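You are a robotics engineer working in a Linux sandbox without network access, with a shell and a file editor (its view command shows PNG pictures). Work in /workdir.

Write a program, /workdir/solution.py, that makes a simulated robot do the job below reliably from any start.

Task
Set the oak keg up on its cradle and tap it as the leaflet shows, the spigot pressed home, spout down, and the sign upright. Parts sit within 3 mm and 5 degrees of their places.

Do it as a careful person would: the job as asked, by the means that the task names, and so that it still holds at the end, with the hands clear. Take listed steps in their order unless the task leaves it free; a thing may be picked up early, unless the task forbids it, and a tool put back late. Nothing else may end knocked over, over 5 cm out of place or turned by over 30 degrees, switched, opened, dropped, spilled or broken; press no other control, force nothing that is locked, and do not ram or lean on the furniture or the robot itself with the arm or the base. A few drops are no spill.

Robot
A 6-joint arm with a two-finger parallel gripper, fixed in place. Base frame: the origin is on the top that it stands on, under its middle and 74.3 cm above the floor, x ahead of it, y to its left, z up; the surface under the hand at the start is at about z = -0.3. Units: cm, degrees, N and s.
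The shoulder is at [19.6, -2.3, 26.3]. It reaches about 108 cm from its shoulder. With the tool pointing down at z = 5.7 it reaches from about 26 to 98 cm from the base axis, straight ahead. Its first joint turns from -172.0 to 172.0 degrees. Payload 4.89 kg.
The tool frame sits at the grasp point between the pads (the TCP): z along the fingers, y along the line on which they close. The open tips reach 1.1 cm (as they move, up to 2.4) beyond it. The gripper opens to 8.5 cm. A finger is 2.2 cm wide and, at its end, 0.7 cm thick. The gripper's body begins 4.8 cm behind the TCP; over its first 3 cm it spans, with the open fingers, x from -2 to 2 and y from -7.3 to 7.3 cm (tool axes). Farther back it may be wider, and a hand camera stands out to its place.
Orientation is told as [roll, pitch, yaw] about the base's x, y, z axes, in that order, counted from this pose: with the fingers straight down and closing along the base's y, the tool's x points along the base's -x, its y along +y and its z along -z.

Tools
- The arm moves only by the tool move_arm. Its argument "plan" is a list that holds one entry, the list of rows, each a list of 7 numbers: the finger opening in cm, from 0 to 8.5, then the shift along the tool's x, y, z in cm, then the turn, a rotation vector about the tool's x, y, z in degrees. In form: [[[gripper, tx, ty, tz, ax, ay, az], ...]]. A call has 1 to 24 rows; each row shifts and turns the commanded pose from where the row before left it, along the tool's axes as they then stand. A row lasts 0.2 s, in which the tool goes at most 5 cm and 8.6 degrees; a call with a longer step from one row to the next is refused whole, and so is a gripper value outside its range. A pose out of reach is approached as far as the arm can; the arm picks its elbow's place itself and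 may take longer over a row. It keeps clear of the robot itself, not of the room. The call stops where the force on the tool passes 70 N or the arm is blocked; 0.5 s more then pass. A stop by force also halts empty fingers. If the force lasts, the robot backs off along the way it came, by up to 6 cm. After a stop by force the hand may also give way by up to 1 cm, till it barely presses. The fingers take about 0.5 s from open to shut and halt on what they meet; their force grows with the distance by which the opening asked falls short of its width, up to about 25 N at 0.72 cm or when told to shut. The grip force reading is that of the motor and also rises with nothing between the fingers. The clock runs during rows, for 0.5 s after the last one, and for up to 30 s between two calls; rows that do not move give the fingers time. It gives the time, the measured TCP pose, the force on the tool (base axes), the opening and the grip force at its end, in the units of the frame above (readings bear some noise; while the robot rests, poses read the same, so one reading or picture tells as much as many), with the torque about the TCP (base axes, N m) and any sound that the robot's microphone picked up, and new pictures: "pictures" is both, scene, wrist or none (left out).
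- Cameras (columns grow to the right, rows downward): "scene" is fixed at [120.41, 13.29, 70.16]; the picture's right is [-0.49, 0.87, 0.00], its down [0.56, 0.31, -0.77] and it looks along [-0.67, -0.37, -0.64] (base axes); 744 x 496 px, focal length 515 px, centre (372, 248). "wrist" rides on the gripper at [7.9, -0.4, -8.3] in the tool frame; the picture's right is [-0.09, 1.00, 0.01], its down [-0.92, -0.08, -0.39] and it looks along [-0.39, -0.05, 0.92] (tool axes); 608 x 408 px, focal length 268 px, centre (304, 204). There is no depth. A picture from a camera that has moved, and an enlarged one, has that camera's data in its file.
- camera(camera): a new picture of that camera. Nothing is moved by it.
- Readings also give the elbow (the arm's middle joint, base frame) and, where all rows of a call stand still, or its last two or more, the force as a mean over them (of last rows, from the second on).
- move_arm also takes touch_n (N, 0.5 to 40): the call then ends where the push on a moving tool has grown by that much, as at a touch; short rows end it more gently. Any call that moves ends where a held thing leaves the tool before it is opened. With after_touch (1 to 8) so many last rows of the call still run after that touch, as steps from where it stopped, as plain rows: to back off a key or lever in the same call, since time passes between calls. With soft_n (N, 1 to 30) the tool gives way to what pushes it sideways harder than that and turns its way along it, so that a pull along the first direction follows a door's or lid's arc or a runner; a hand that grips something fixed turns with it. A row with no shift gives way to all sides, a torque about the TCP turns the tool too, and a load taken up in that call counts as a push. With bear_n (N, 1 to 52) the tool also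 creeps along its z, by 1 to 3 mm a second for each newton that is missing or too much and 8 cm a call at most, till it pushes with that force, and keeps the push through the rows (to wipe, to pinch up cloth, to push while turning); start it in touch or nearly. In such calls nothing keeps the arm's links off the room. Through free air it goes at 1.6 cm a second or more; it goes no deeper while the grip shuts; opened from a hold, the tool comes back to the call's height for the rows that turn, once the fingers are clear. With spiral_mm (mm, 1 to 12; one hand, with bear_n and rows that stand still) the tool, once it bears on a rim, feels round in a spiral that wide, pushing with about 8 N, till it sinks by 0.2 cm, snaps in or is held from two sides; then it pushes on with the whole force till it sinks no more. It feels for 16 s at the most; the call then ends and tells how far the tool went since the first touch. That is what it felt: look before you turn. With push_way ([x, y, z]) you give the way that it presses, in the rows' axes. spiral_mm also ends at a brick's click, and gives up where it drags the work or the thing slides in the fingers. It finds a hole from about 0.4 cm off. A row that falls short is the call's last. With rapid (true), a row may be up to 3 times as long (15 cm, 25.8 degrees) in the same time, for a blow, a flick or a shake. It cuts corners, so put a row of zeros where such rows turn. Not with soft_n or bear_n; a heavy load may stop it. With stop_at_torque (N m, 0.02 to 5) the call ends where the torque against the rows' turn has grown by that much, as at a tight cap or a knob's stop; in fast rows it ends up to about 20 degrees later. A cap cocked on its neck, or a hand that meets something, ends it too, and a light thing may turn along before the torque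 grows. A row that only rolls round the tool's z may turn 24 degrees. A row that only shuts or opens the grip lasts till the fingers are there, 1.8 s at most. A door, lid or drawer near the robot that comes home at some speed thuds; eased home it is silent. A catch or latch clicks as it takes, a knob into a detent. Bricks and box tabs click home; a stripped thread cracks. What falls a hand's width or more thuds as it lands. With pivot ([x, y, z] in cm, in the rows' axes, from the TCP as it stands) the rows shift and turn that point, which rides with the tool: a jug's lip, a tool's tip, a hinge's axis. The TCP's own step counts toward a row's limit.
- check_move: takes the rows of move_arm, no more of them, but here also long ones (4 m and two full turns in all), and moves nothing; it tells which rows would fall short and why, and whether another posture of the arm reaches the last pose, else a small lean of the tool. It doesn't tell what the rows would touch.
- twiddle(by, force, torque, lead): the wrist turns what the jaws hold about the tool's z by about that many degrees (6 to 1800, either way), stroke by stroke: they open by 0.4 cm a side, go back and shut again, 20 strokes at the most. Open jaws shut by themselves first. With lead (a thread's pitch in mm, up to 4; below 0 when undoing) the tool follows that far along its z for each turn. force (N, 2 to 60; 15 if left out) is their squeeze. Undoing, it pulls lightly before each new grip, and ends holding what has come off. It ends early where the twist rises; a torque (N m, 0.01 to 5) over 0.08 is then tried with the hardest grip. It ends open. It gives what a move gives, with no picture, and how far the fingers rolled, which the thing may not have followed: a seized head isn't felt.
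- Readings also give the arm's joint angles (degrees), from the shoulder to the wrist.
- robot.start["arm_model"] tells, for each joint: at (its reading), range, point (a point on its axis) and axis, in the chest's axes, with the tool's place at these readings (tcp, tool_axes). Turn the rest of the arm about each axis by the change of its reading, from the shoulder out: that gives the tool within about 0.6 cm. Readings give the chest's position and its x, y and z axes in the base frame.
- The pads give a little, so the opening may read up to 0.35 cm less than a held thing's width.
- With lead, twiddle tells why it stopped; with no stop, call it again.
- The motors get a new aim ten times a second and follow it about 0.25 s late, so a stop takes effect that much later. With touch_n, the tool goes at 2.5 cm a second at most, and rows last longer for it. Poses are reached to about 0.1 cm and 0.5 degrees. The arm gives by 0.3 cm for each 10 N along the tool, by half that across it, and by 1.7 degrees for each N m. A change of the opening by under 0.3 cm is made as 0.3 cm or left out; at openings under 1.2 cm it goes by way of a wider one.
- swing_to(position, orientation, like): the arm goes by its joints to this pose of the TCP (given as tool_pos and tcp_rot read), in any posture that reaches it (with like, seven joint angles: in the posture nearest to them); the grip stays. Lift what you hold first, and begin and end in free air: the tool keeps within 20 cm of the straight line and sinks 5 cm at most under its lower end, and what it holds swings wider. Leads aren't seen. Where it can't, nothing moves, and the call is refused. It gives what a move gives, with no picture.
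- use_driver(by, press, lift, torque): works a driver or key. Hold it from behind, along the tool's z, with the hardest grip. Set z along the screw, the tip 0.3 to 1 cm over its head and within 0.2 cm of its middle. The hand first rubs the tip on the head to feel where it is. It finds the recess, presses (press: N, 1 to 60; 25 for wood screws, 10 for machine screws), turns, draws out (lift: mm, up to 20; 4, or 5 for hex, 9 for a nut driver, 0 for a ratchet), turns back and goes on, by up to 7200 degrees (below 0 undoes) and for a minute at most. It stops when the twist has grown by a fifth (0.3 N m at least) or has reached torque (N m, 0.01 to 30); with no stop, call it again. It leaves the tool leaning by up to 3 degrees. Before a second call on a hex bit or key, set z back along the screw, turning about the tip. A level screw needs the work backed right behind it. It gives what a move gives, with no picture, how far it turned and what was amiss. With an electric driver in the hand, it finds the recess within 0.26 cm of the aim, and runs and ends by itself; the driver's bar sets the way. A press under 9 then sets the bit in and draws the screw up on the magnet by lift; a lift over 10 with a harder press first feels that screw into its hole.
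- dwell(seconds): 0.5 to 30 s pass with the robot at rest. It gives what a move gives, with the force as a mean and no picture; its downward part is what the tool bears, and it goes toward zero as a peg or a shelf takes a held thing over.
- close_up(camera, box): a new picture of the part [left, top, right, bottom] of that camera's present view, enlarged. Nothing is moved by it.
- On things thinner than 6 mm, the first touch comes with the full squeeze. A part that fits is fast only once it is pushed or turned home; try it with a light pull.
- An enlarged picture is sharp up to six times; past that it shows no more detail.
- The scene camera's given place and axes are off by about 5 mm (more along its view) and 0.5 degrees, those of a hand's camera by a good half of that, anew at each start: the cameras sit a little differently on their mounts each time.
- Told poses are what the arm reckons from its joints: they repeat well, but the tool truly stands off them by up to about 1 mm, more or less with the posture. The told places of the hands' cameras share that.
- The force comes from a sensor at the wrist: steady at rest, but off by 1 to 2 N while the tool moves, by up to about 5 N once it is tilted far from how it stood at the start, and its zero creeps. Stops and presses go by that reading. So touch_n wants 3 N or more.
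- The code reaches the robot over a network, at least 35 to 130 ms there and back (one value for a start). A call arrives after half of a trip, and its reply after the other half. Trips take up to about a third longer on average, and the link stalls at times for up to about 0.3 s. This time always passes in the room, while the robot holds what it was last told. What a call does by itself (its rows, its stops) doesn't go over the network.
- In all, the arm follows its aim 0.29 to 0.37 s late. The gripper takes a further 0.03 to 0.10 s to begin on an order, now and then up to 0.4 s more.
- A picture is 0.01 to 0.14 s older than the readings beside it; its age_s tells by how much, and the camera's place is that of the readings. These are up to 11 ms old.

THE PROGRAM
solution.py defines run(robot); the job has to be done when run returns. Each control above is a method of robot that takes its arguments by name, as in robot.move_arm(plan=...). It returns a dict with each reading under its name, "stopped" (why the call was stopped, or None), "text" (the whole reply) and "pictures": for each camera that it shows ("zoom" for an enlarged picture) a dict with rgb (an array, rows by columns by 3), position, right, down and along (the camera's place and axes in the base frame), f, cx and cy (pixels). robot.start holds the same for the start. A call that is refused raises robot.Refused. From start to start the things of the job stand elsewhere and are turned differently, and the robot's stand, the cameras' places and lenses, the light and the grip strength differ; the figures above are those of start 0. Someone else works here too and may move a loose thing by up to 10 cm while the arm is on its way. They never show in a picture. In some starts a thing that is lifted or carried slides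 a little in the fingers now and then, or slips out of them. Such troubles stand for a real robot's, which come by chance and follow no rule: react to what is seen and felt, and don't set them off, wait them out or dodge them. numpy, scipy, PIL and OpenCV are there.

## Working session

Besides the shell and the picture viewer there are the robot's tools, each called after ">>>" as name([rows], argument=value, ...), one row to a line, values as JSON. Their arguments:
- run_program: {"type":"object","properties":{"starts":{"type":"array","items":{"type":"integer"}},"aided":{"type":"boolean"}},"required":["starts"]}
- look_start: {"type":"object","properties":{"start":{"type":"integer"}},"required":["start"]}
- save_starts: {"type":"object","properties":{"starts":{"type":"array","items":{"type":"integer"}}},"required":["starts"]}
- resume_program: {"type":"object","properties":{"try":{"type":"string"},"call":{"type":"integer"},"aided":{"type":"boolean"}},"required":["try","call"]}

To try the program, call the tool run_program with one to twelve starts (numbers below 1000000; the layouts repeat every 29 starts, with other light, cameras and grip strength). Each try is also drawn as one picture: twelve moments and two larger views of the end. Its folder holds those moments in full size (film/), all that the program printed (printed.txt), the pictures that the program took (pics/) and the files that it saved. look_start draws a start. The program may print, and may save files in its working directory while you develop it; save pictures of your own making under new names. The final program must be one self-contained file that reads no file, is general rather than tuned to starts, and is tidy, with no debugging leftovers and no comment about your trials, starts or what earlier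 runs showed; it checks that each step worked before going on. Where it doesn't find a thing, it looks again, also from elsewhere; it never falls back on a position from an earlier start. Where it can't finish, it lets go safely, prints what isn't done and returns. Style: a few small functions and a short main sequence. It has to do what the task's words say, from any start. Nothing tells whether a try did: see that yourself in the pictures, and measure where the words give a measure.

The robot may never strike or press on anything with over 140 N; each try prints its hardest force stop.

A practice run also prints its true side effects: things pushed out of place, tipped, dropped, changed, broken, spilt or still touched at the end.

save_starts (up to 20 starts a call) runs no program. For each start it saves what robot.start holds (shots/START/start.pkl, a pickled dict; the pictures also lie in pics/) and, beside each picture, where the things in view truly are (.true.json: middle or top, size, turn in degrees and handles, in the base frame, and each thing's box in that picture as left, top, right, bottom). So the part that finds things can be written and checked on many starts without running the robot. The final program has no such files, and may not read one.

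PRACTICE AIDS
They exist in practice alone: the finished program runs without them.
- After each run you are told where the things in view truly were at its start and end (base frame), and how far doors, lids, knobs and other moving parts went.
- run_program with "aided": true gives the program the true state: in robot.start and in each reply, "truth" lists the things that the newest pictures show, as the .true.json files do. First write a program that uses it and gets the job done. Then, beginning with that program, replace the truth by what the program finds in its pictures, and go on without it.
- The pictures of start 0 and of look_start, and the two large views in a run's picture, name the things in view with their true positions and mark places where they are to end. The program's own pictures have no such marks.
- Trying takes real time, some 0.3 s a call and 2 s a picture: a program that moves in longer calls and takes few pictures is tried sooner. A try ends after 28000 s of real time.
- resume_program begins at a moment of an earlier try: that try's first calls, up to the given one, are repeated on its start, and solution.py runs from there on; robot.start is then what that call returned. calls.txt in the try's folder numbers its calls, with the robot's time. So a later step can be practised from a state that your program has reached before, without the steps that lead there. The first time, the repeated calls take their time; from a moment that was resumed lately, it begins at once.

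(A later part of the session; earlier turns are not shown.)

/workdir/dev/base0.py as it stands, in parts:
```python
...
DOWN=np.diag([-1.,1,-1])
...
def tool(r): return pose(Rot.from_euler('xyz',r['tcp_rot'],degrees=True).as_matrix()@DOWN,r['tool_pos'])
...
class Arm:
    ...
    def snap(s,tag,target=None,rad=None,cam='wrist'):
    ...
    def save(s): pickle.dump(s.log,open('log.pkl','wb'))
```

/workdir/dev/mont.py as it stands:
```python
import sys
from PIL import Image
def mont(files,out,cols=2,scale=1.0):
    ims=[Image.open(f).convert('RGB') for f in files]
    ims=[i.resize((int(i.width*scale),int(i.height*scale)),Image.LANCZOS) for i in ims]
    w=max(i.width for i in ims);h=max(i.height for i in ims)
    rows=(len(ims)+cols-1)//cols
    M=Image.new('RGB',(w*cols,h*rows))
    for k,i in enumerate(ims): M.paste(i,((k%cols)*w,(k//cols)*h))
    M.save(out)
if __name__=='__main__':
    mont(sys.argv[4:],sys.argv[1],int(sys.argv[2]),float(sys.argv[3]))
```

>>> run_program(starts=[1])

```text
start 1: the program ran to its end; ended at 23 s after 30 calls; force stops 0; side effects: none; picture: runs/003_start1/film.png
truly, at the start (base frame, cm): cradle rail middle [32.8, -59.1, 1.1], turned -2.0 degrees; cradle saddle middle [27.9, -82.6, 1.9], turned -115.0 degrees; cradle rail middle [34.7, -67.5, 1.1], turned 4.0 degrees; cradle saddle middle [34.4, -92.0, 1.9], turned 79.0 degrees; small oak keg middle [34.0, -18.2, 7.1], turned -87.0 degrees; spigot handle middle [49.7, -37.9, 1.2], turned -83.0 degrees; wooden bung middle [49.8, 2.4, 0.4], turned -115.0 degrees; vent peg middle [22.0, -61.5, 0.8], turned 169.0 degrees; copper drip dish middle [40.4, -6.2, 0.3], turned 33.0 degrees; chalk sign middle [47.1, -81.2, 2.3], turned -87.0 degrees;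 wooden spigot middle [50.3, -59.1, 2.3], turned -87.0 degrees; keg leaflet middle [65.9, -33.1, 11.5], turned -79.0 degrees
truly, at the end (base frame, cm): cradle rail middle [32.8, -59.1, 1.1], turned -2.0 degrees; cradle saddle middle [27.9, -82.6, 1.9], turned -115.0 degrees; cradle rail middle [34.7, -67.5, 1.1], turned 4.0 degrees; cradle saddle middle [34.4, -92.0, 1.9], turned 79.0 degrees; small oak keg middle [34.0, -18.2, 7.1], turned -87.0 degrees; spigot handle middle [49.7, -37.9, 1.2], turned -83.0 degrees; wooden bung middle [49.8, 2.4, 0.4], turned -115.0 degrees; vent peg middle [22.0, -61.5, 0.8], turned 169.0 degrees; chalk sign middle [47.1, -81.2, 2.3], turned -87.0 degrees; wooden spigot middle [50.3, -59.1, 2.3], turned -87.0 degrees; keg leaflet middle [65.9, -33.1, 11.5], turned -79.0 degrees
/workdir/runs/003_start1 2
go 2 real 0.52 1.2 None err [-0.043  0.003  0.009] [ 0.3 -0.  -0. ] [-0.5, 0.1, -0.3] [-61.4, 8.4, 0.0, 106.5, 110.2, 98.9, -61.1]
snap 0.90
go 4 real 0.70 2.9 None err [ 0.028  0.033 -0.01 ] [-0.097 -0.1    0.282] [-0.2, 0.3, 0.4] [-94.6, -7.2, 0.0, 128.4, 119.4, 70.0, -94.7]
snap 0.85
go 8 real 0.92 5.5 None err [-0.04  -0.054  0.028] [ 0.197  0.099 -0.387] [-0.7, -0.2, 0.4] [-73.1, -16.2, 0.0, 137.3, 135.7, 86.8, -13.1]
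snap 0.94
go 5 real 0.69 7.5 None err [ 0.068 -0.047  0.069] [-0.035  0.     0.197] [-0.4, 0.3, -0.4] [-71.7, 9.4, 0.0, 103.9, 103.8, 86.8, 18.3]
snap 0.83
go 19 real 1.77 12.2 None err [-0.006 -0.046 -0.054] [ 0.174 -0.3   -0.096] [0.2, 0.1, -0.2] [-80.8, 13.0, 0.0, 101.6, 102.7, 80.3, -141.9]
snap 0.97
go 5 real 0.69 14.2 None err [ 0.069 -0.007  0.008] [-0.017  0.1    0.098] [-0.6, 0.3, 0.3] [-65.1, -3.4, 0.0, 122.7, 128.5, 94.3, -155.3]
snap 0.81
time_s: 14.2
tool_pos: [35.64, -36.3, 27.28]
tcp_rot: [0.0, 10.1, 89.9]
wrist_force: [-0.6, 0.3, 0.3]
torque: [-0.03, -0.1, 0.0]
width: 8.52
finger_force: 0.0
joint angles: [-65.1, -3.4, 0.0, 122.7, 128.5, 94.3, -155.3]
elbow: [5.62, 2.6, 68.7]
joints allow a turn about the tool's z of: [330.0, -20.0]
chest position: [0.0, 0.02, 26.3]
chest axes: [[1.0, 0.0001, 0.0], [-0.0001, 1.0, 0.0], [0.0, 0.0, 1.0]]
go 10 real 1.15 17.4 None err [-2.293 -0.007  0.763] [ 0.103  2.3   -0.179] [-0.3, 0.3, -0.6] [-79.9, 76.0, 0.0, 4.0, 52.7, 85.2, -171.2]
snap 1.45
go 6 real 0.77 19.6 None err [-0.085  0.006 -0.   ] [-0.058 -0.1    0.091] [-0.1, 0.2, -0.3] [-87.8, 51.3, 0.0, 54.0, 87.6, 71.9, -135.6]
snap 2.09
go 8 real 0.88 22.3 None err [-0.024 -0.027  0.108] [ 0.1  0.2 -0. ] [-0.6, 0.2, -0.7] [-70.1, 45.0, 0.0, 65.4, 105.9, 102.4, -69.6]
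snap 1.28
```

```bash
cd /workdir; d=$(ls -d runs/* | tail -1); ls $d $d/pics | head -60 | tr '\n' ' '; cat $d/printed.txt; cat $d/calls.txt | head -8
```

```text
runs/003_start1: calls.txt film film.png log.pkl pics printed.txt solution.py  runs/003_start1/pics: 000_scene.json 000_scene.png 000_wrist.json 000_wrist.png 002_wrist.json 002_wrist.png 003_zoom.json 003_zoom.png 005_wrist.json 005_wrist.png 006_zoom.json 006_zoom.png 009_wrist.json 009_wrist.png 010_zoom.json 010_zoom.png 012_wrist.json 012_wrist.png 013_zoom.json 013_zoom.png 016_wrist.json 016_wrist.png 017_zoom.json 017_zoom.png 019_wrist.json 019_wrist.png 020_zoom.json 020_zoom.png 023_wrist.json 023_wrist.png 024_zoom.json 024_zoom.png 025_zoom.json 025_zoom.png 027_wrist.json 027_wrist.png 028_zoom.json 028_zoom.png 029_zoom.json 029_zoom.png 031_wrist.json 031_wrist.png 033_zoom.json 033_zoom.png 034_zoom.json 034_zoom.png /workdir/runs/003_start1 2
go 2 real 0.52 1.2 None err [-0.043  0.003  0.009] [ 0.3 -0.  -0. ] [-0.5, 0.1, -0.3] [-61.4, 8.4, 0.0, 106.5, 110.2, 98.9, -61.1]
snap 0.90
go 4 real 0.70 2.9 None err [ 0.028  0.033 -0.01 ] [-0.097 -0.1    0.282] [-0.2, 0.3, 0.4] [-94.6, -7.2, 0.0, 128.4, 119.4, 70.0, -94.7]
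snap 0.85
go 8 real 0.92 5.5 None err [-0.04  -0.054  0.028] [ 0.197  0.099 -0.387] [-0.7, -0.2, 0.4] [-73.1, -16.2, 0.0, 137.3, 135.7, 86.8, -13.1]
snap 0.94
go 5 real 0.69 7.5 None err [ 0.068 -0.047  0.069] [-0.035  0.     0.197] [-0.4, 0.3, -0.4] [-71.7, 9.4, 0.0, 103.9, 103.8, 86.8, 18.3]
snap 0.83
go 19 real 1.77 12.2 None err [-0.006 -0.046 -0.054] [ 0.174 -0.3   -0.096] [0.2, 0.1, -0.2] [-80.8, 13.0, 0.0, 101.6, 102.7, 80.3, -141.9]
snap 0.97
go 5 real 0.69 14.2 None err [ 0.069 -0.007  0.008] [-0.017  0.1    0.098] [-0.6, 0.3, 0.3] [-65.1, -3.4, 0.0, 122.7, 128.5, 94.3, -155.3]
snap 0.81
time_s: 14.2
tool_pos: [35.64, -36.3, 27.28]
tcp_rot: [0.0, 10.1, 89.9]
wrist_force: [-0.6, 0.3, 0.3]
torque: [-0.03, -0.1, 0.0]
width: 8.52
finger_force: 0.0
joint angles: [-65.1, -3.4, 0.0, 122.7, 128.5, 94.3, -155.3]
elbow: [5.62, 2.6, 68.7]
joints allow a turn about the tool's z of: [330.0, -20.0]
chest position: [0.0, 0.02, 26.3]
chest axes: [[1.0, 0.0001, 0.0], [-0.0001, 1.0, 0.0], [0.0, 0.0, 1.0]]
go 10 real 1.15 17.4 None err [-2.293 -0.007  0.763] [ 0.103  2.3   -0.179] [-0.3, 0.3, -0.6] [-79.9, 76.0, 0.0, 4.0, 52.7, 85.2, -171.2]
snap 1.45
go 6 real 0.77 19.6 None err [-0.085  0.006 -0.   ] [-0.058 -0.1    0.091] [-0.1, 0.2, -0.3] [-87.8, 51.3, 0.0, 54.0, 87.6, 71.9, -135.6]
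snap 2.09
go 8 real 0.88 22.3 None err [-0.024 -0.027  0.108] [ 0.1  0.2 -0. ] [-0.6, 0.2, -0.7] [-70.1, 45.0, 0.0, 65.4, 105.9, 102.4, -69.6]
snap 1.28
1 1.2 s move_arm
2 1.2 s camera
3 1.4 s close_up
4 2.9 s move_arm
5 3.0 s camera
6 3.1 s close_up
7 5.5 s move_arm
8 5.6 s camera
```

```bash
cd /workdir/runs/003_start1/pics; python3 /workdir/dev/mont.py /workdir/tmp/a.png 3 1 002_wrist.png 003_zoom.png 006_zoom.png 013_zoom.png 024_zoom.png 025_zoom.png 028_zoom.png 029_zoom.png 033_zoom.png
```

```text
(no output)
```

View /workdir/tmp/a.png

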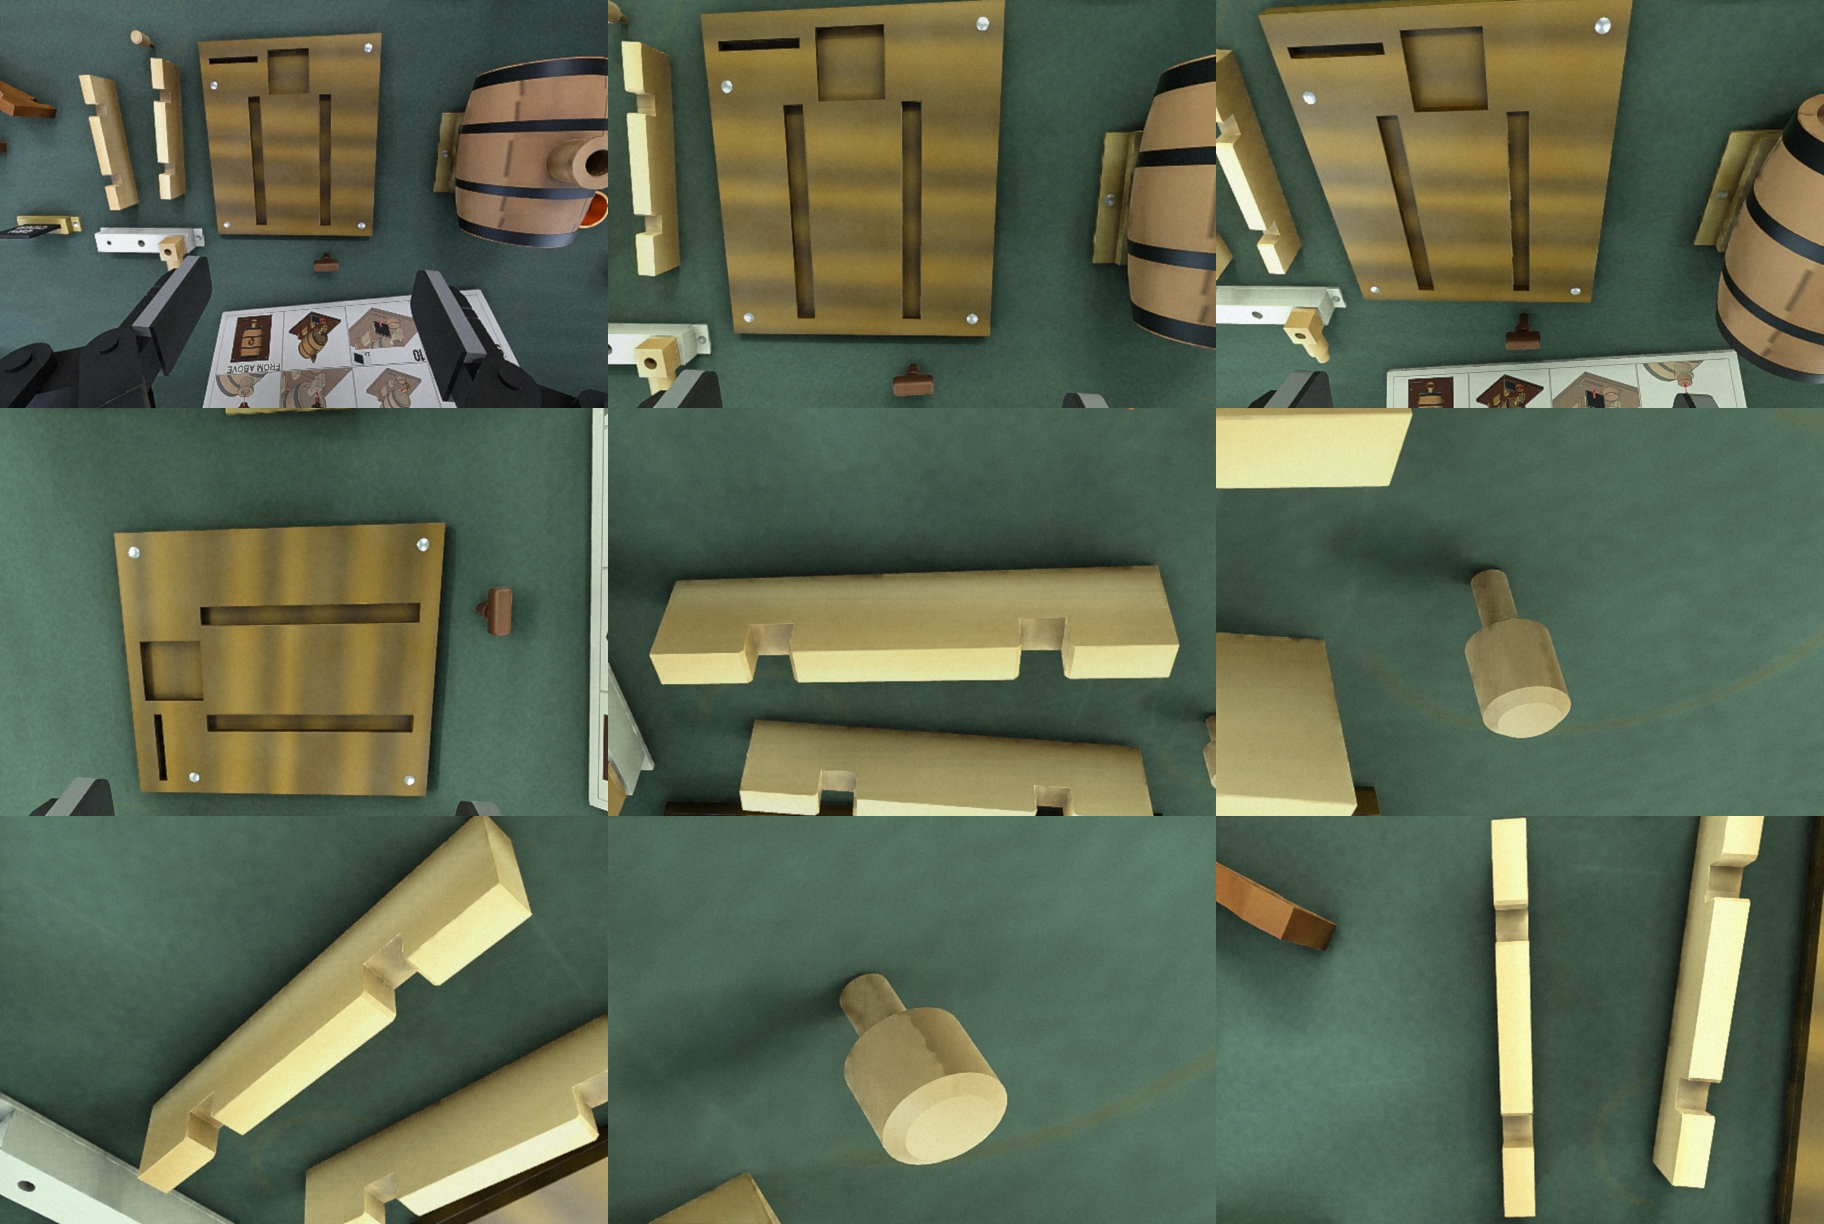

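```bash
cd /workdir; cat > dev/util.py <<'E'
import numpy as np, cv2, pickle, json
from scipy.spatial.transform import Rotation as Rot
np.set_printoptions(precision=3,suppress=True,linewidth=200)
def pose(R=np.eye(3),p=(0,0,0)):
    T=np.eye(4);T[:3,:3]=R;T[:3,3]=p;return T
def rv(v): return Rot.from_rotvec(v,degrees=True).as_matrix()
def campose(p): return pose(np.array([p['right'],p['down'],p['along']]).T,p['position'])
def proj(p,P,C=None):
    C=campose(p) if C is None else C
    q=(np.asarray(P,float)-C[:3,3])@C[:3,:3]
    return q[...,:2]/q[...,2:]*p['f']+[p['cx'],p['cy']]
def ortho(p,F,xr,yr,res,C=None,grid=10):
    xs=np.arange(xr[0],xr[1],res);ys=np.arange(yr[1],yr[0],-res)
    X,Y=np.meshgrid(xs,ys);P=F[:3,3]+X[...,None]*F[:3,0]+Y[...,None]*F[:3,1]
    u=(proj(p,P,C)-.5).astype(np.float32)
    im=cv2.remap(p['rgb'],u[...,0],u[...,1],cv2.INTER_LINEAR)
    if grid:
        o=im.copy()
        for x in np.arange(np.ceil(xr[0]/grid)*grid,xr[1],grid):
            c=int(round((x-xr[0])/res));cv2.line(o,(c,0),(c,9999),(255,255,0),1);cv2.putText(im,'%g'%x,(c+1,10),0,.35,(255,255,255));cv2.putText(o,'%g'%x,(c+1,10),0,.35,(255,255,255))
        for y in np.arange(np.ceil(yr[0]/grid)*grid,yr[1],grid):
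            c=int(round((yr[1]-y)/res));cv2.line(o,(0,c),(9999,c),(255,255,0),1);cv2.putText(im,'%g'%y,(1,c-1),0,.35,(255,255,255));cv2.putText(o,'%g'%y,(1,c-1),0,.35,(255,255,255))
        im=cv2.addWeighted(im,.75,o,.25,0)
    return im
def tile(ims,cols,out):
    h=max(i.shape[0] for i in ims);w=max(i.shape[1] for i in ims);rows=-(-len(ims)//cols)
    M=np.zeros((h*rows,w*cols,3),np.uint8)
    for k,i in enumerate(ims):
        if i.ndim==2:i=np.dstack([i]*3)
        M[k//cols*h:k//cols*h+i.shape[0],k%cols*w:k%cols*w+i.shape[1]]=i
    cv2.imwrite(out,M[...,::-1])
def start(s): return pickle.load(open(f'/workdir/shots/{s}/start.pkl','rb'))
def truth(s):
    T=json.load(open(f'/workdir/shots/{s}/pics/000_scene.true.json'))['things']
    for t in json.load(open(f'/workdir/shots/{s}/pics/000_wrist.true.json'))['things']:
        if not any(t['centre']==u['centre'] for u in T):T.append(t)
    return T
def tri(obs):
    A=np.zeros((3,3));b=np.zeros(3)
    for p,u in obs:
        C=campose(p);d=C[:3,:3]@[(u[0]-p['cx'])/p['f'],(u[1]-p['cy'])/p['f'],1];d/=np.linalg.norm(d)
        M=np.eye(3)-np.outer(d,d);A+=M;b+=M@C[:3,3]
    return np.linalg.solve(A,b)
E
cat > dev/e1.py <<'E'
from util import *
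ims=[]
for s in [0,1,2,4,6,8,11,13]:
    p=start(s)['pictures']['scene'];p['rgb']=(255*(p['rgb']/255)**.6).astype(np.uint8)
    ims.append(ortho(p,pose(p=[0,0,10]),[-35,35],[-35,35],.18))
tile(ims,4,'../tmp/a.png')
ims=[]
for s in [0,1,3,10,11,16]:
    p=start(s)['pictures']['scene'];T={t['name']:t for t in truth(s)};sp=T['wooden spigot'];p['rgb']=(255*(p['rgb']/255)**.7).astype(np.uint8)
    F=pose(rv([0,0,sp['yaw']]),[*sp['centre'][:2],T['copper drip dish']['foot_top_z'][0]])
    ims.append(ortho(p,F,[-105,65],[-60,50],.28))
tile(ims,3,'../tmp/b.png')
E
cd dev; python3 e1.py
```

```text
(no output)
```

View /workdir/tmp/a.png

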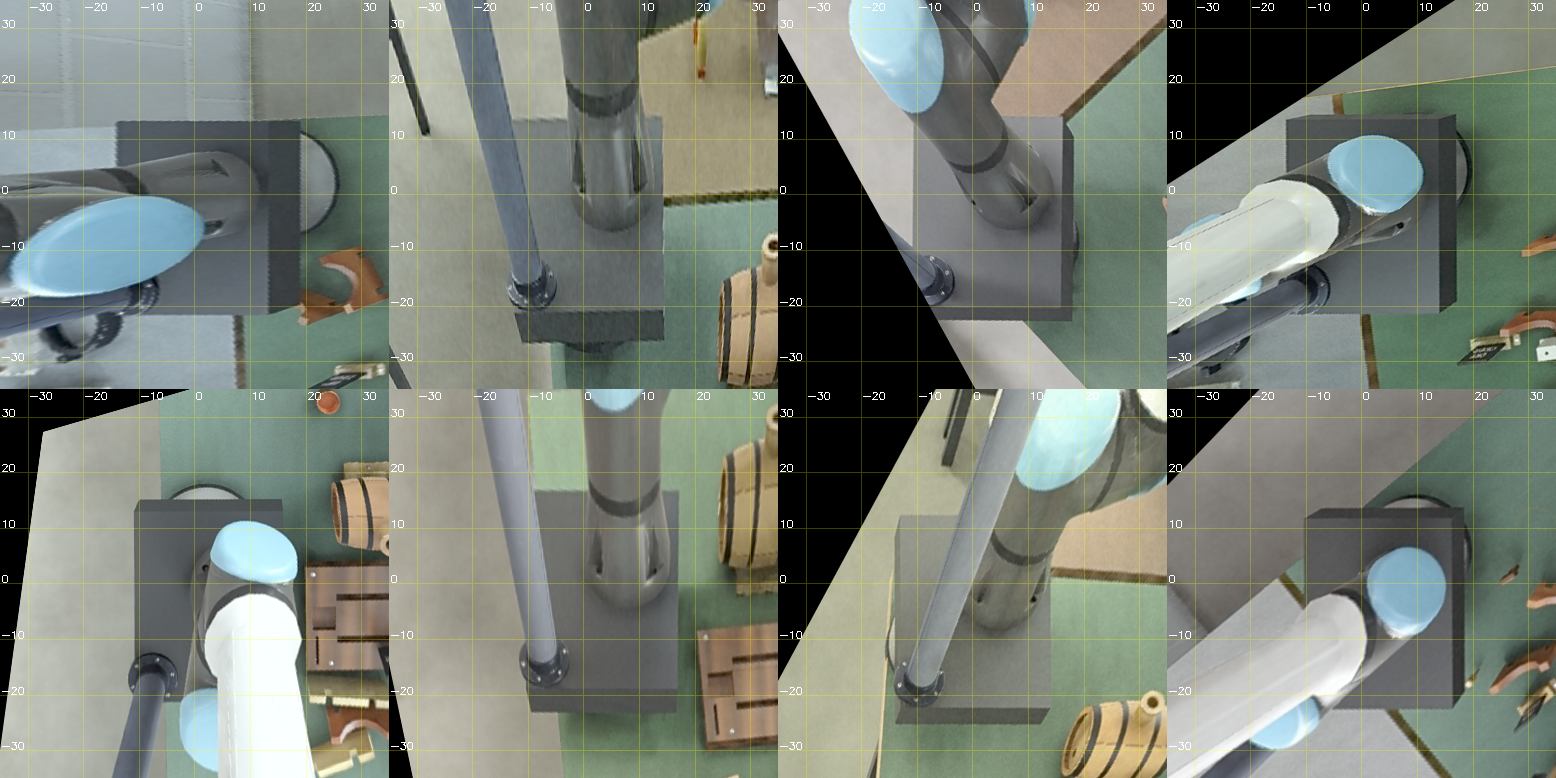

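View /workdir/tmp/b.png

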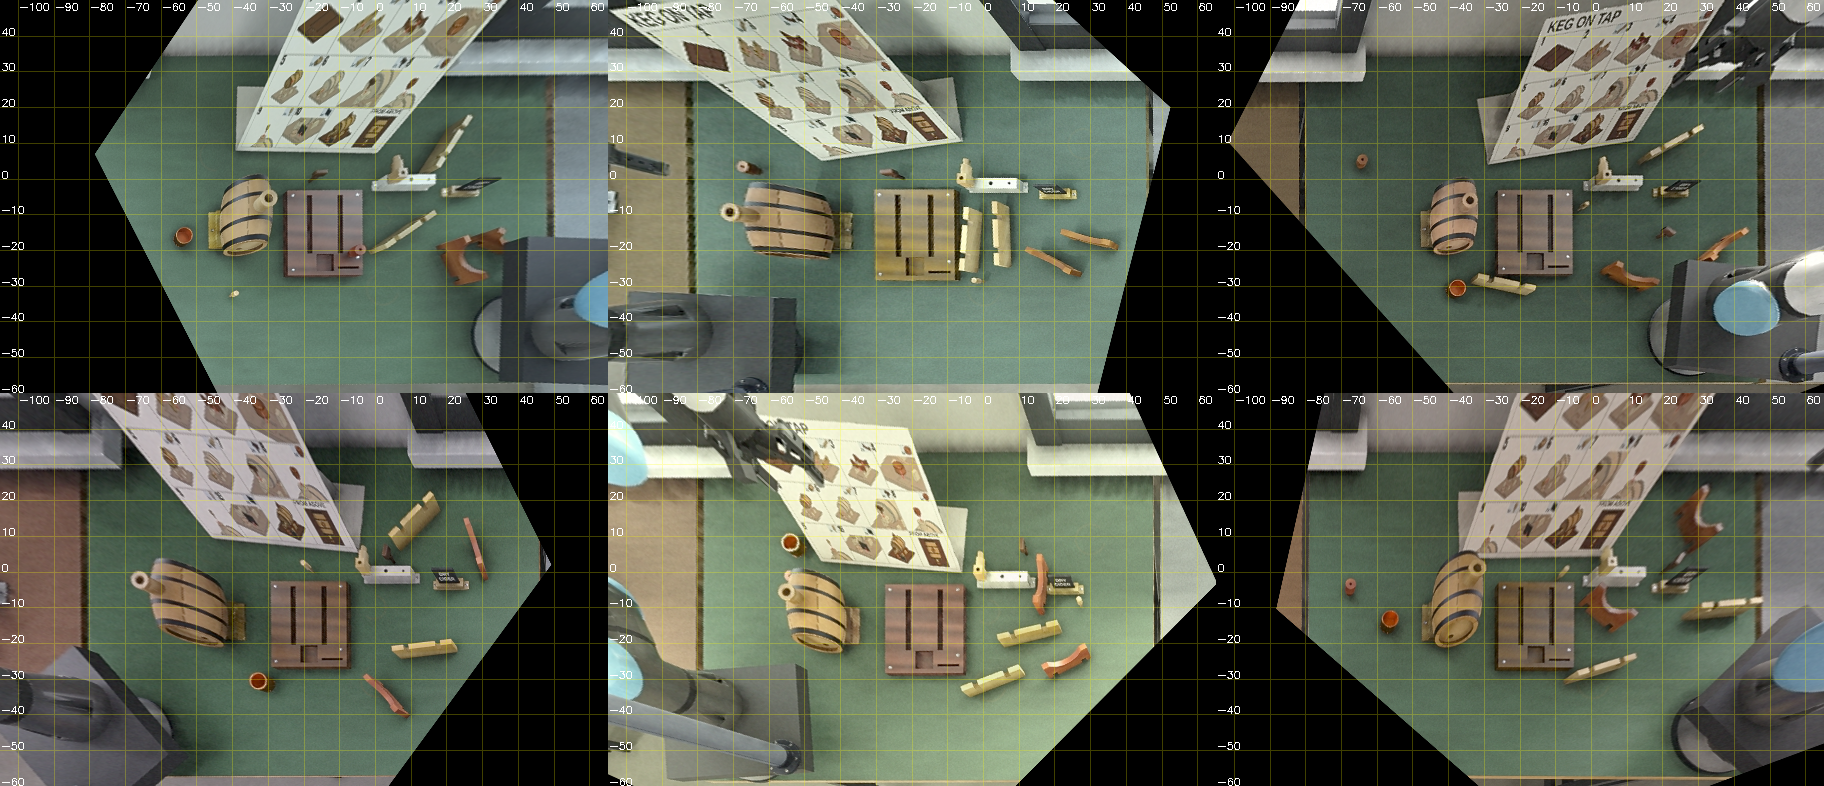

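```bash
cd /workdir; cat >> dev/base0.py <<'E'
def ik(T):
    w=T[:3,3]-24.18*T[:3,2]-[6,0,26.3];r=np.hypot(*w[:2])
    if r<14:return None
    q1=np.degrees(np.arctan2(w[1],w[0])-np.arcsin(13.4/r))
    phi,b,c=Rot.from_matrix(rv([0,0,-q1])@T[:3,:3]@DOWN).as_euler('YXZ',degrees=True)
    x=np.sqrt(r*r-13.4**2)-10*np.cos(np.radians(phi));z=w[2]+10*np.sin(np.radians(phi))
    k=(x*x+z*z-42.5**2-39.2**2)/(2*42.5*39.2)
    if abs(k)>1:return None
    q3=np.arccos(k);q2=np.degrees(np.arctan2(x,z)-np.arctan2(39.2*np.sin(q3),42.5+39.2*k));q3=np.degrees(q3)
    return np.array([q1,q2,q3,q2+q3-phi,90-b,-c])
def fk(q):
    a,b=np.radians([q[1],q[1]+q[2]]);Z=rv([0,0,q[0]]);Y=rv([0,q[1]+q[2]-q[3],0])
    R=Z@Y@rv([90-q[4],0,0])@DOWN@rv([0,0,q[5]])
    return pose(R,[6,0,26.3]+Z@([42.5*np.sin(a)+39.2*np.sin(b),13.4,42.5*np.cos(a)+39.2*np.cos(b)]+10*Y[:,0])+24.18*R[:,2])
def jgo(s,T):
    qa,qb=ik(tool(s.r)),ik(T)
    if qb is None or abs(qb[5])>172 or qb[2]>158: print('unreachable',qb);return False
    n=int(np.abs(qa-qb).sum()/7+np.abs(qa-qb)[:3].sum()/4)+1
    P=[fk(qa+(qb-qa)*i/n) for i in range(n+1)]
    rows=[]
    for A,B in zip(P,P[1:]):
        D=np.linalg.inv(A)@B;rows.append([s.g,*map(float,D[:3,3]),*map(float,Rot.from_matrix(D[:3,:3]).as_rotvec(degrees=True))])
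    for i in range(0,n,24):
        s.r=s.robot.move_arm(plan=[rows[i:i+24]])
        if s.r['stopped']:print(s.r['stopped'])
    s.r=s.robot.dwell(seconds=.5)
    return True
def view(s,target,dist,az,el,off=15):
    a,e=np.radians([az,el])
    d=np.array([np.cos(a)*np.cos(e),np.sin(a)*np.cos(e),np.sin(e)])
    R=rv([0,0,az+180])@rv([0,-(90-el-off),0])@DOWN
    return jgo(s,pose(R,np.array(target)+dist*d-R@s.X[:3,3]))
Arm.view=view;Arm.jgo=jgo
E
cat dev/base0.py > solution.py; cat >> solution.py <<'E'
def run(robot):
    a=Arm(robot)
    print(ik(tool(a.r)),a.r['joint angles'],fk(ik(tool(a.r)))-tool(a.r))
    sc=robot.start['pictures']['scene']
    P=np.array([52,-15,14.])
    d=P+[0,0,8]-sc['position'];d/=np.linalg.norm(d)
    y=np.cross([0,0,-1],d);y/=np.linalg.norm(y)
    R=np.array([d,y,np.cross(d,y)]).T
    for ang,g in [(0,8.5),(0,4),(0,1.3),(90,1.3),(-90,8.5)]:
        a.g=g;a.jgo(pose(R@rv([0,0,ang]),P))
        q=np.linalg.inv(campose(sc))@tool(a.r)@[0,0,-7,1];u=q[:2]/q[2]*sc['f']+[sc['cx'],sc['cy']]
        z=robot.close_up(camera='scene',box=[int(u[0]-135),int(u[1]-90),int(u[0]+135),int(u[1]+90)])['pictures']['zoom']
        a.log.append(dict(z,T=tool(a.r),tag=ang));a.snap('w')
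        print(a.r['text'])
    a.save()
E
```

```text
(no output)
```

>>> run_program(starts=[7], aided=true)

```text
start 7: the program ran to its end; ended at 31 s after 23 calls; force stops 0; side effects: none; picture: runs/004_start7/film.png
truly, at the start (base frame, cm): cradle rail middle [29.4, -33.0, 1.2], turned -10.0 degrees; cradle saddle middle [52.7, -13.6, 1.8], turned -161.0 degrees; cradle rail middle [32.2, -13.6, 1.2], turned -169.0 degrees; cradle saddle middle [20.1, -59.2, 1.8], turned 159.0 degrees; small oak keg middle [74.1, -36.0, 6.8], turned 175.0 degrees; spigot handle middle [26.1, -53.6, 1.2], turned 57.0 degrees; wooden bung middle [60.1, -47.6, 0.5], turned 97.0 degrees; vent peg middle [6.5, -35.7, 0.9], turned 52.0 degrees; copper drip dish middle [75.5, -17.3, 0.4], turned -75.0 degrees; chalk sign middle [10.0, -40.3, 2.2], turned 175.0 degrees; wooden spigot middle [31.1, -46.4, 2.2], turned 175.0 degrees
truly, at the end (base frame, cm): cradle rail middle [29.4, -33.0, 1.2], turned -10.0 degrees; cradle saddle middle [52.7, -13.6, 1.8], turned -161.0 degrees; cradle rail middle [32.2, -13.6, 1.2], turned -169.0 degrees; cradle saddle middle [20.1, -59.2, 1.8], turned 159.0 degrees; small oak keg middle [74.1, -36.0, 6.8], turned 175.0 degrees; spigot handle middle [26.1, -53.6, 1.2], turned 57.0 degrees; wooden bung middle [60.1, -47.6, 0.5], turned 97.0 degrees; vent peg middle [6.5, -35.7, 0.9], turned 52.0 degrees; copper drip dish middle [75.5, -17.3, 0.4], turned -75.0 degrees; chalk sign middle [10.0, -40.3, 2.2], turned 175.0 degrees; wooden spigot middle [31.1, -46.4, 2.2], turned 175.0 degrees
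[-15.092   8.788  96.963 105.751  90.    -15.092] [-15.1, 8.8, 0.0, 97.0, 105.7, 90.0, -15.1] [[ 0.  0.  0. -0.]
 [ 0. -0.  0.  0.]
 [ 0.  0.  0. -0.]
 [ 0.  0.  0.  0.]]
snap 0.68
time_s: 13.0
tool_pos: [52.0, -15.02, 14.01]
tcp_rot: [0.2, -30.0, -1.5]
wrist_force: [1.2, 1.4, 0.1]
mean force: [1.13, 1.63, 0.39]
torque: [-0.23, 0.11, -0.03]
width: 8.51
finger_force: 0.1
joint angles: [-44.8, 14.4, 0.0, 143.6, 180.7, 69.8, -39.3]
elbow: [14.01, -6.99, 67.51]
chest position: [-0.01, 0.0, 26.29]
chest axes: [[1.0, 0.0, 0.0], [0.0, 1.0, 0.0], [0.0, 0.0, 1.0]]
snap 0.44
time_s: 15.6
tool_pos: [52.0, -14.92, 14.03]
tcp_rot: [0.0, -30.0, -1.2]
wrist_force: [0.9, 1.5, 0.6]
mean force: [1.1, 1.38, 0.48]
torque: [-0.24, 0.12, -0.03]
width: 3.97
finger_force: 0.1
joint angles: [-44.7, 14.4, 0.0, 143.7, 180.9, 69.9, -39.4]
elbow: [14.0, -6.9, 67.5]
chest position: [-0.01, 0.0, 26.29]
chest axes: [[1.0, 0.0, 0.0], [0.0, 1.0, 0.0], [0.0, 0.0, 1.0]]
snap 0.40
time_s: 18.1
tool_pos: [52.02, -15.04, 14.02]
tcp_rot: [0.0, -30.0, -1.2]
wrist_force: [1.0, 1.5, 0.5]
mean force: [0.97, 1.48, 0.54]
torque: [-0.25, 0.13, -0.04]
width: 1.28
finger_force: 0.0
joint angles: [-44.8, 14.4, 0.0, 143.6, 180.8, 69.8, -39.5]
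elbow: [14.01, -7.01, 67.51]
chest position: [-0.01, 0.0, 26.29]
chest axes: [[1.0, 0.0, 0.0], [0.0, 1.0, 0.0], [0.0, 0.0, 1.0]]
snap 0.44
time_s: 22.8
tool_pos: [52.0, -15.04, 13.96]
tcp_rot: [30.4, -0.3, -91.2]
wrist_force: [1.1, 1.6, 0.5]
mean force: [1.05, 1.53, 0.55]
torque: [-0.26, 0.14, -0.04]
width: 1.28
finger_force: 0.1
joint angles: [-44.8, 14.7, 0.0, 143.9, 181.9, 69.8, 50.5]
elbow: [14.22, -7.09, 67.43]
chest position: [-0.01, 0.0, 26.29]
chest axes: [[1.0, 0.0, 0.0], [0.0, 1.0, 0.0], [0.0, 0.0, 1.0]]
snap 0.44
time_s: 30.6
tool_pos: [51.97, -15.04, 13.97]
tcp_rot: [-30.3, 0.0, 88.6]
wrist_force: [1.4, 1.6, 0.5]
mean force: [1.17, 1.36, 0.43]
torque: [-0.26, 0.16, -0.04]
width: 8.51
finger_force: 0.2
joint angles: [-44.9, 14.6, 0.0, 143.9, 181.5, 69.7, -129.3]
elbow: [14.11, -7.09, 67.41]
chest position: [-0.01, 0.0, 26.29]
chest axes: [[1.0, 0.0, 0.0], [0.0, 1.0, 0.0], [0.0, 0.0, 1.0]]
```

```bash
cd /workdir/dev; cat > e2.py <<'E'
from util import *
import glob
L=pickle.load(open(sorted(glob.glob('../runs/*'))[-1]+'/log.pkl','rb'))
ims=[]
for p in L[::2]:
    p['rgb']=(255*(p['rgb']/255)**.5).astype(np.uint8)
    R=np.array([[0,1,0],[0,0,-1],[-1,0,0]]).T if p['tag']==0 else np.array([[1,0,0],[0,0,-1],[0,1,0]]).T
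    ims.append(ortho(p,p['T']@pose(R),[-14,14],[-4,20],.047,grid=2))
p=L[5];ims.append((255*(p['rgb']/255)**.5).astype(np.uint8))
tile(ims,3,'../tmp/a.png')
E
python3 e2.py
```

```text
(no output)
```

View /workdir/tmp/a.png

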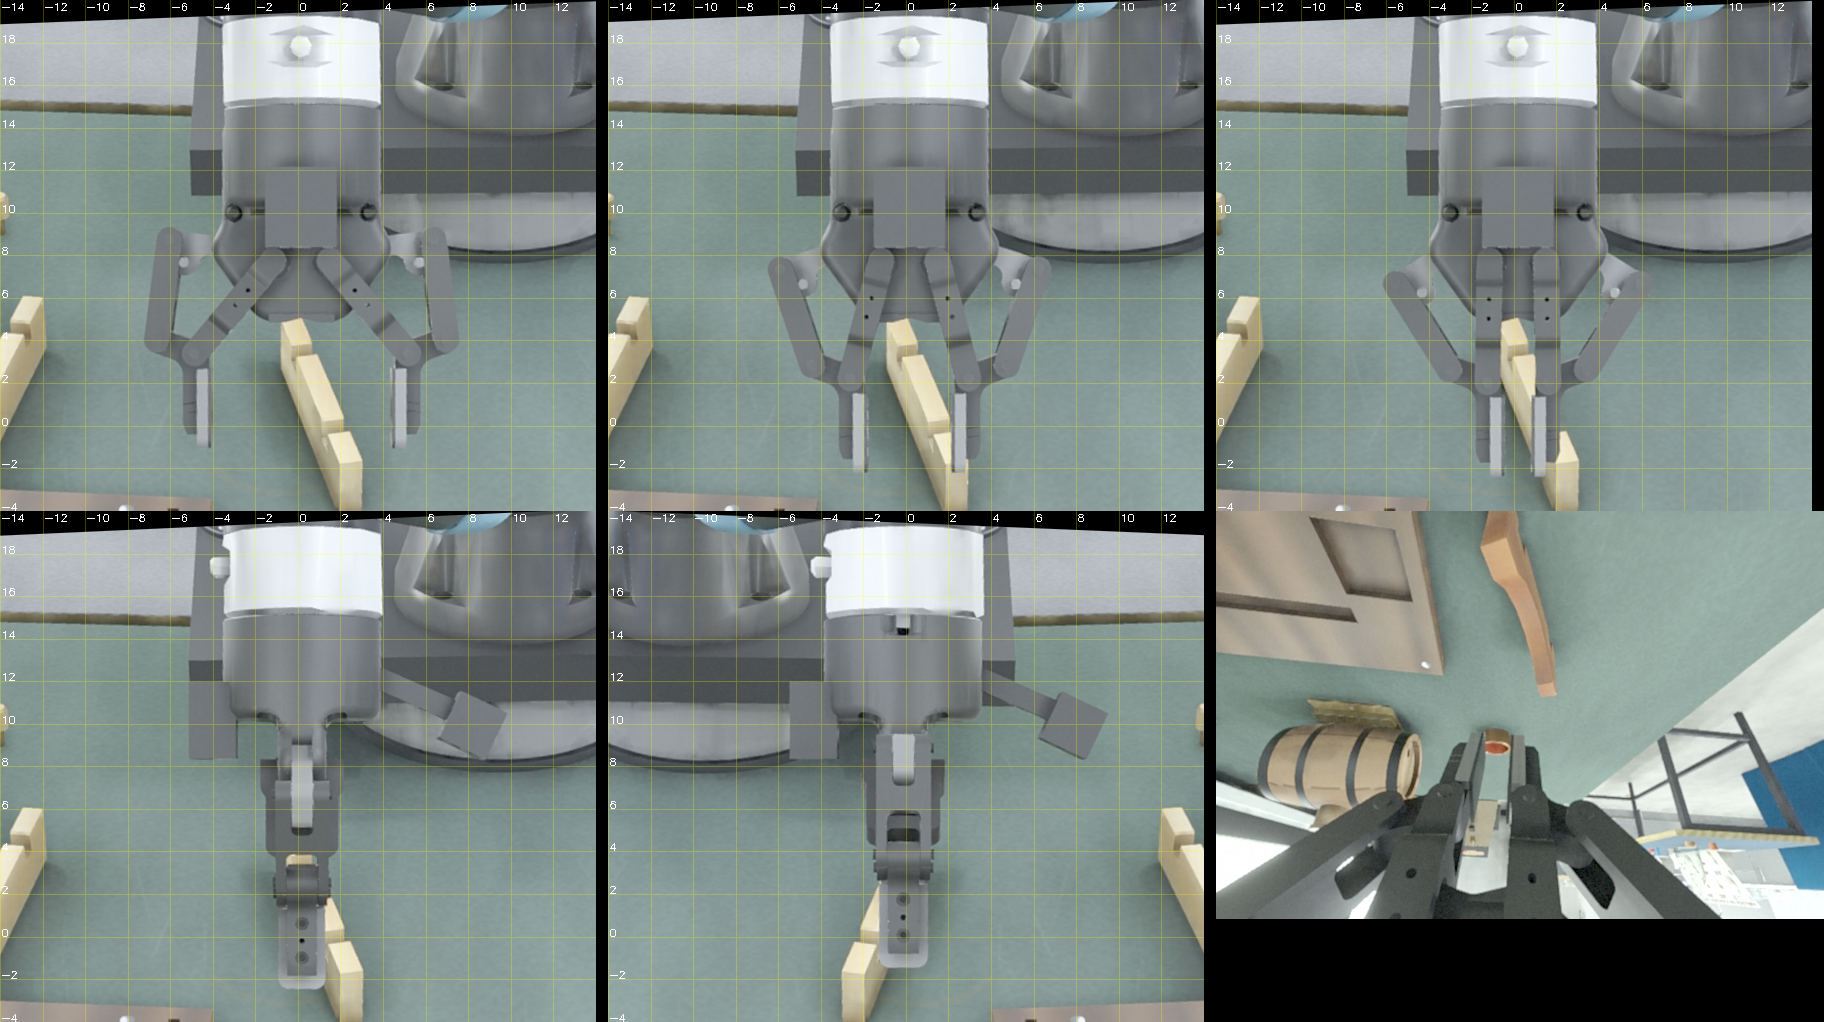

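```bash
cd /workdir; cat dev/base0.py > solution.py; cat >> solution.py <<'E'
def run(robot):
    a=Arm(robot)
    F=pose(rv([0,0,179]),[31.6,-45.4,-.4])
    B=(F@[-18,-15,1.4,1])[:3]
    for az,el,d in [(180,88,36),(90,88,36),(20,88,36),(90,60,34),(150,55,34),(200,55,34),(270,88,40)]:
        if a.view(B,d,az,el): a.snap('board',[B,B+[5,7,0],B+[-5,7,0],B+[0,-7,0]],[15,6,6,6])
    Lf=(F@[-14,14,9,1])[:3]
    if a.view(Lf,34,100,50): a.snap('leaf',[Lf,Lf+[-3,3,-4]],[14,6])
    def views(tag,P,rad,L,dist=27):
        T=tool(a.r);T[2,3]=max(T[2,3],27);a.jgo(T)
        for az,el in L:
            if a.view(np.atleast_2d(P)[0],dist,az,el,5): a.snap(tag,P,rad)
    views('keg',[[73.5,-31.9,7.6],[73.5,-31.9,13.5],[73.5,-24,4.5]],[10,3,4],[(90,40),(135,50),(180,45),(180,85)],30)
    views('bung',[72.5,-9.9,.9],2.5,[(180,85),(180,45),(90,45)],24)
    views('dish',[81.7,-21.3,.8],3.3,[(150,85),(150,50),(90,45)],24)
    views('rail',[[32.4,-10.9,1.6],[32.1,-15.5,2]],[8,4],[(0,45),(40,55),(90,85)])
    views('handle',[22.9,-21.9,1.6],2.8,[(68,45),(-22,45),(0,85)],24)
    views('peg',[20.9,-33.6,1.3],2.3,[(40,45),(-22,45),(0,85)],24)
    views('spigot',[31.6,-45.4,2.7],4,[(0,45),(90,45),(180,45),(180,85)],24)
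    views('sign',[9.8,-40.6,2.7],4.5,[(60,45),(0,85),(-60,55)],24)
    views('saddle',[24.4,-54.6,2.3],6,[(166,40),(120,50),(76,60),(166,85)],26)
    a.save()
E
```

```text
(no output)
```

>>> run_program(starts=[12], aided=true)

```text
start 12: the program ran to its end; ended at 436 s after 242 calls; force stops 0; side effects: none; picture: runs/005_start12/film.png
truly, at the start (base frame, cm): cradle rail middle [32.4, -10.9, 1.6], turned -94.0 degrees; cradle saddle middle [6.1, -32.4, 2.3], turned -167.0 degrees; cradle rail middle [9.0, -52.2, 1.6], turned -164.0 degrees; cradle saddle middle [24.4, -54.6, 2.3], turned 76.0 degrees; small oak keg middle [73.5, -31.9, 7.6], turned 179.0 degrees; spigot handle middle [22.9, -21.9, 1.6], turned -112.0 degrees; wooden bung middle [72.5, -9.9, 0.9], turned -67.0 degrees; vent peg middle [20.9, -33.6, 1.3], turned -76.0 degrees; copper drip dish middle [81.7, -21.3, 0.8], turned -34.0 degrees; chalk sign middle [9.8, -40.6, 2.7], turned 179.0 degrees; wooden spigot middle [31.6, -45.4, 2.7], turned 179.0 degrees
truly, at the end (base frame, cm): cradle rail middle [32.4, -10.9, 1.6], turned -94.0 degrees; cradle saddle middle [6.1, -32.4, 2.3], turned -167.0 degrees; cradle rail middle [9.0, -52.2, 1.6], turned -164.0 degrees; cradle saddle middle [24.4, -54.6, 2.3], turned 76.0 degrees; small oak keg middle [73.5, -31.9, 7.6], turned 179.0 degrees; spigot handle middle [22.9, -21.9, 1.6], turned -112.0 degrees; wooden bung middle [72.5, -9.9, 0.9], turned -67.0 degrees; vent peg middle [20.9, -33.6, 1.3], turned -76.0 degrees; copper drip dish middle [81.7, -21.3, 0.8], turned -34.0 degrees; chalk sign middle [9.8, -40.6, 2.7], turned 179.0 degrees; wooden spigot middle [31.6, -45.4, 2.7], turned 179.0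 degrees; keg leaflet middle [52.6, -63.1, 12.1], turned 168.0 degrees
snap 1.81
snap 1.85
snap 1.83
snap 1.92
snap 2.02
snap 1.88
snap 1.74
snap 1.16
snap 1.44
snap 1.61
snap 1.59
snap 1.39
snap 0.79
snap 0.85
snap 0.68
snap 0.91
snap 0.71
snap 0.75
snap 1.25
snap 1.17
snap 1.23
unreachable [-38.161  -8.98  161.694 165.86  128.126  69.279]
snap 0.76
snap 0.72
snap 0.75
snap 0.78
snap 0.77
snap 0.89
snap 0.86
snap 0.90
snap 0.92
unreachable [-87.548   5.136 158.4   198.837 110.177  25.972]
snap 0.88
snap 1.06
snap 0.94
snap 1.05
snap 0.94
snap 0.88
```

```bash
cd /workdir/dev; cat > e3.py <<'E'
from util import *
import glob
L=pickle.load(open(sorted(glob.glob('../runs/*'))[-1]+'/log.pkl','rb'))
print([(i,p['tag']) for i,p in enumerate(L) if not p['tag'].endswith('_z')])
tile([p['rgb'] for p in L if p['tag'] in('leaf_z',)]+[p['rgb'] for p in L if p['tag'] in('keg_z',)][:7],3,'../tmp/a.png')
E
python3 e3.py
```

```text
[(0, 'board'), (5, 'board'), (10, 'board'), (15, 'board'), (20, 'board'), (25, 'board'), (30, 'board'), (35, 'leaf'), (38, 'keg'), (42, 'keg'), (46, 'keg'), (50, 'keg'), (54, 'bung'), (56, 'bung'), (58, 'bung'), (60, 'dish'), (62, 'dish'), (64, 'dish'), (66, 'rail'), (69, 'rail'), (72, 'rail'), (75, 'handle'), (77, 'handle'), (79, 'peg'), (81, 'peg'), (83, 'peg'), (85, 'spigot'), (87, 'spigot'), (89, 'spigot'), (91, 'spigot'), (93, 'sign'), (95, 'sign'), (97, 'saddle'), (99, 'saddle'), (101, 'saddle'), (103, 'saddle')]
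```

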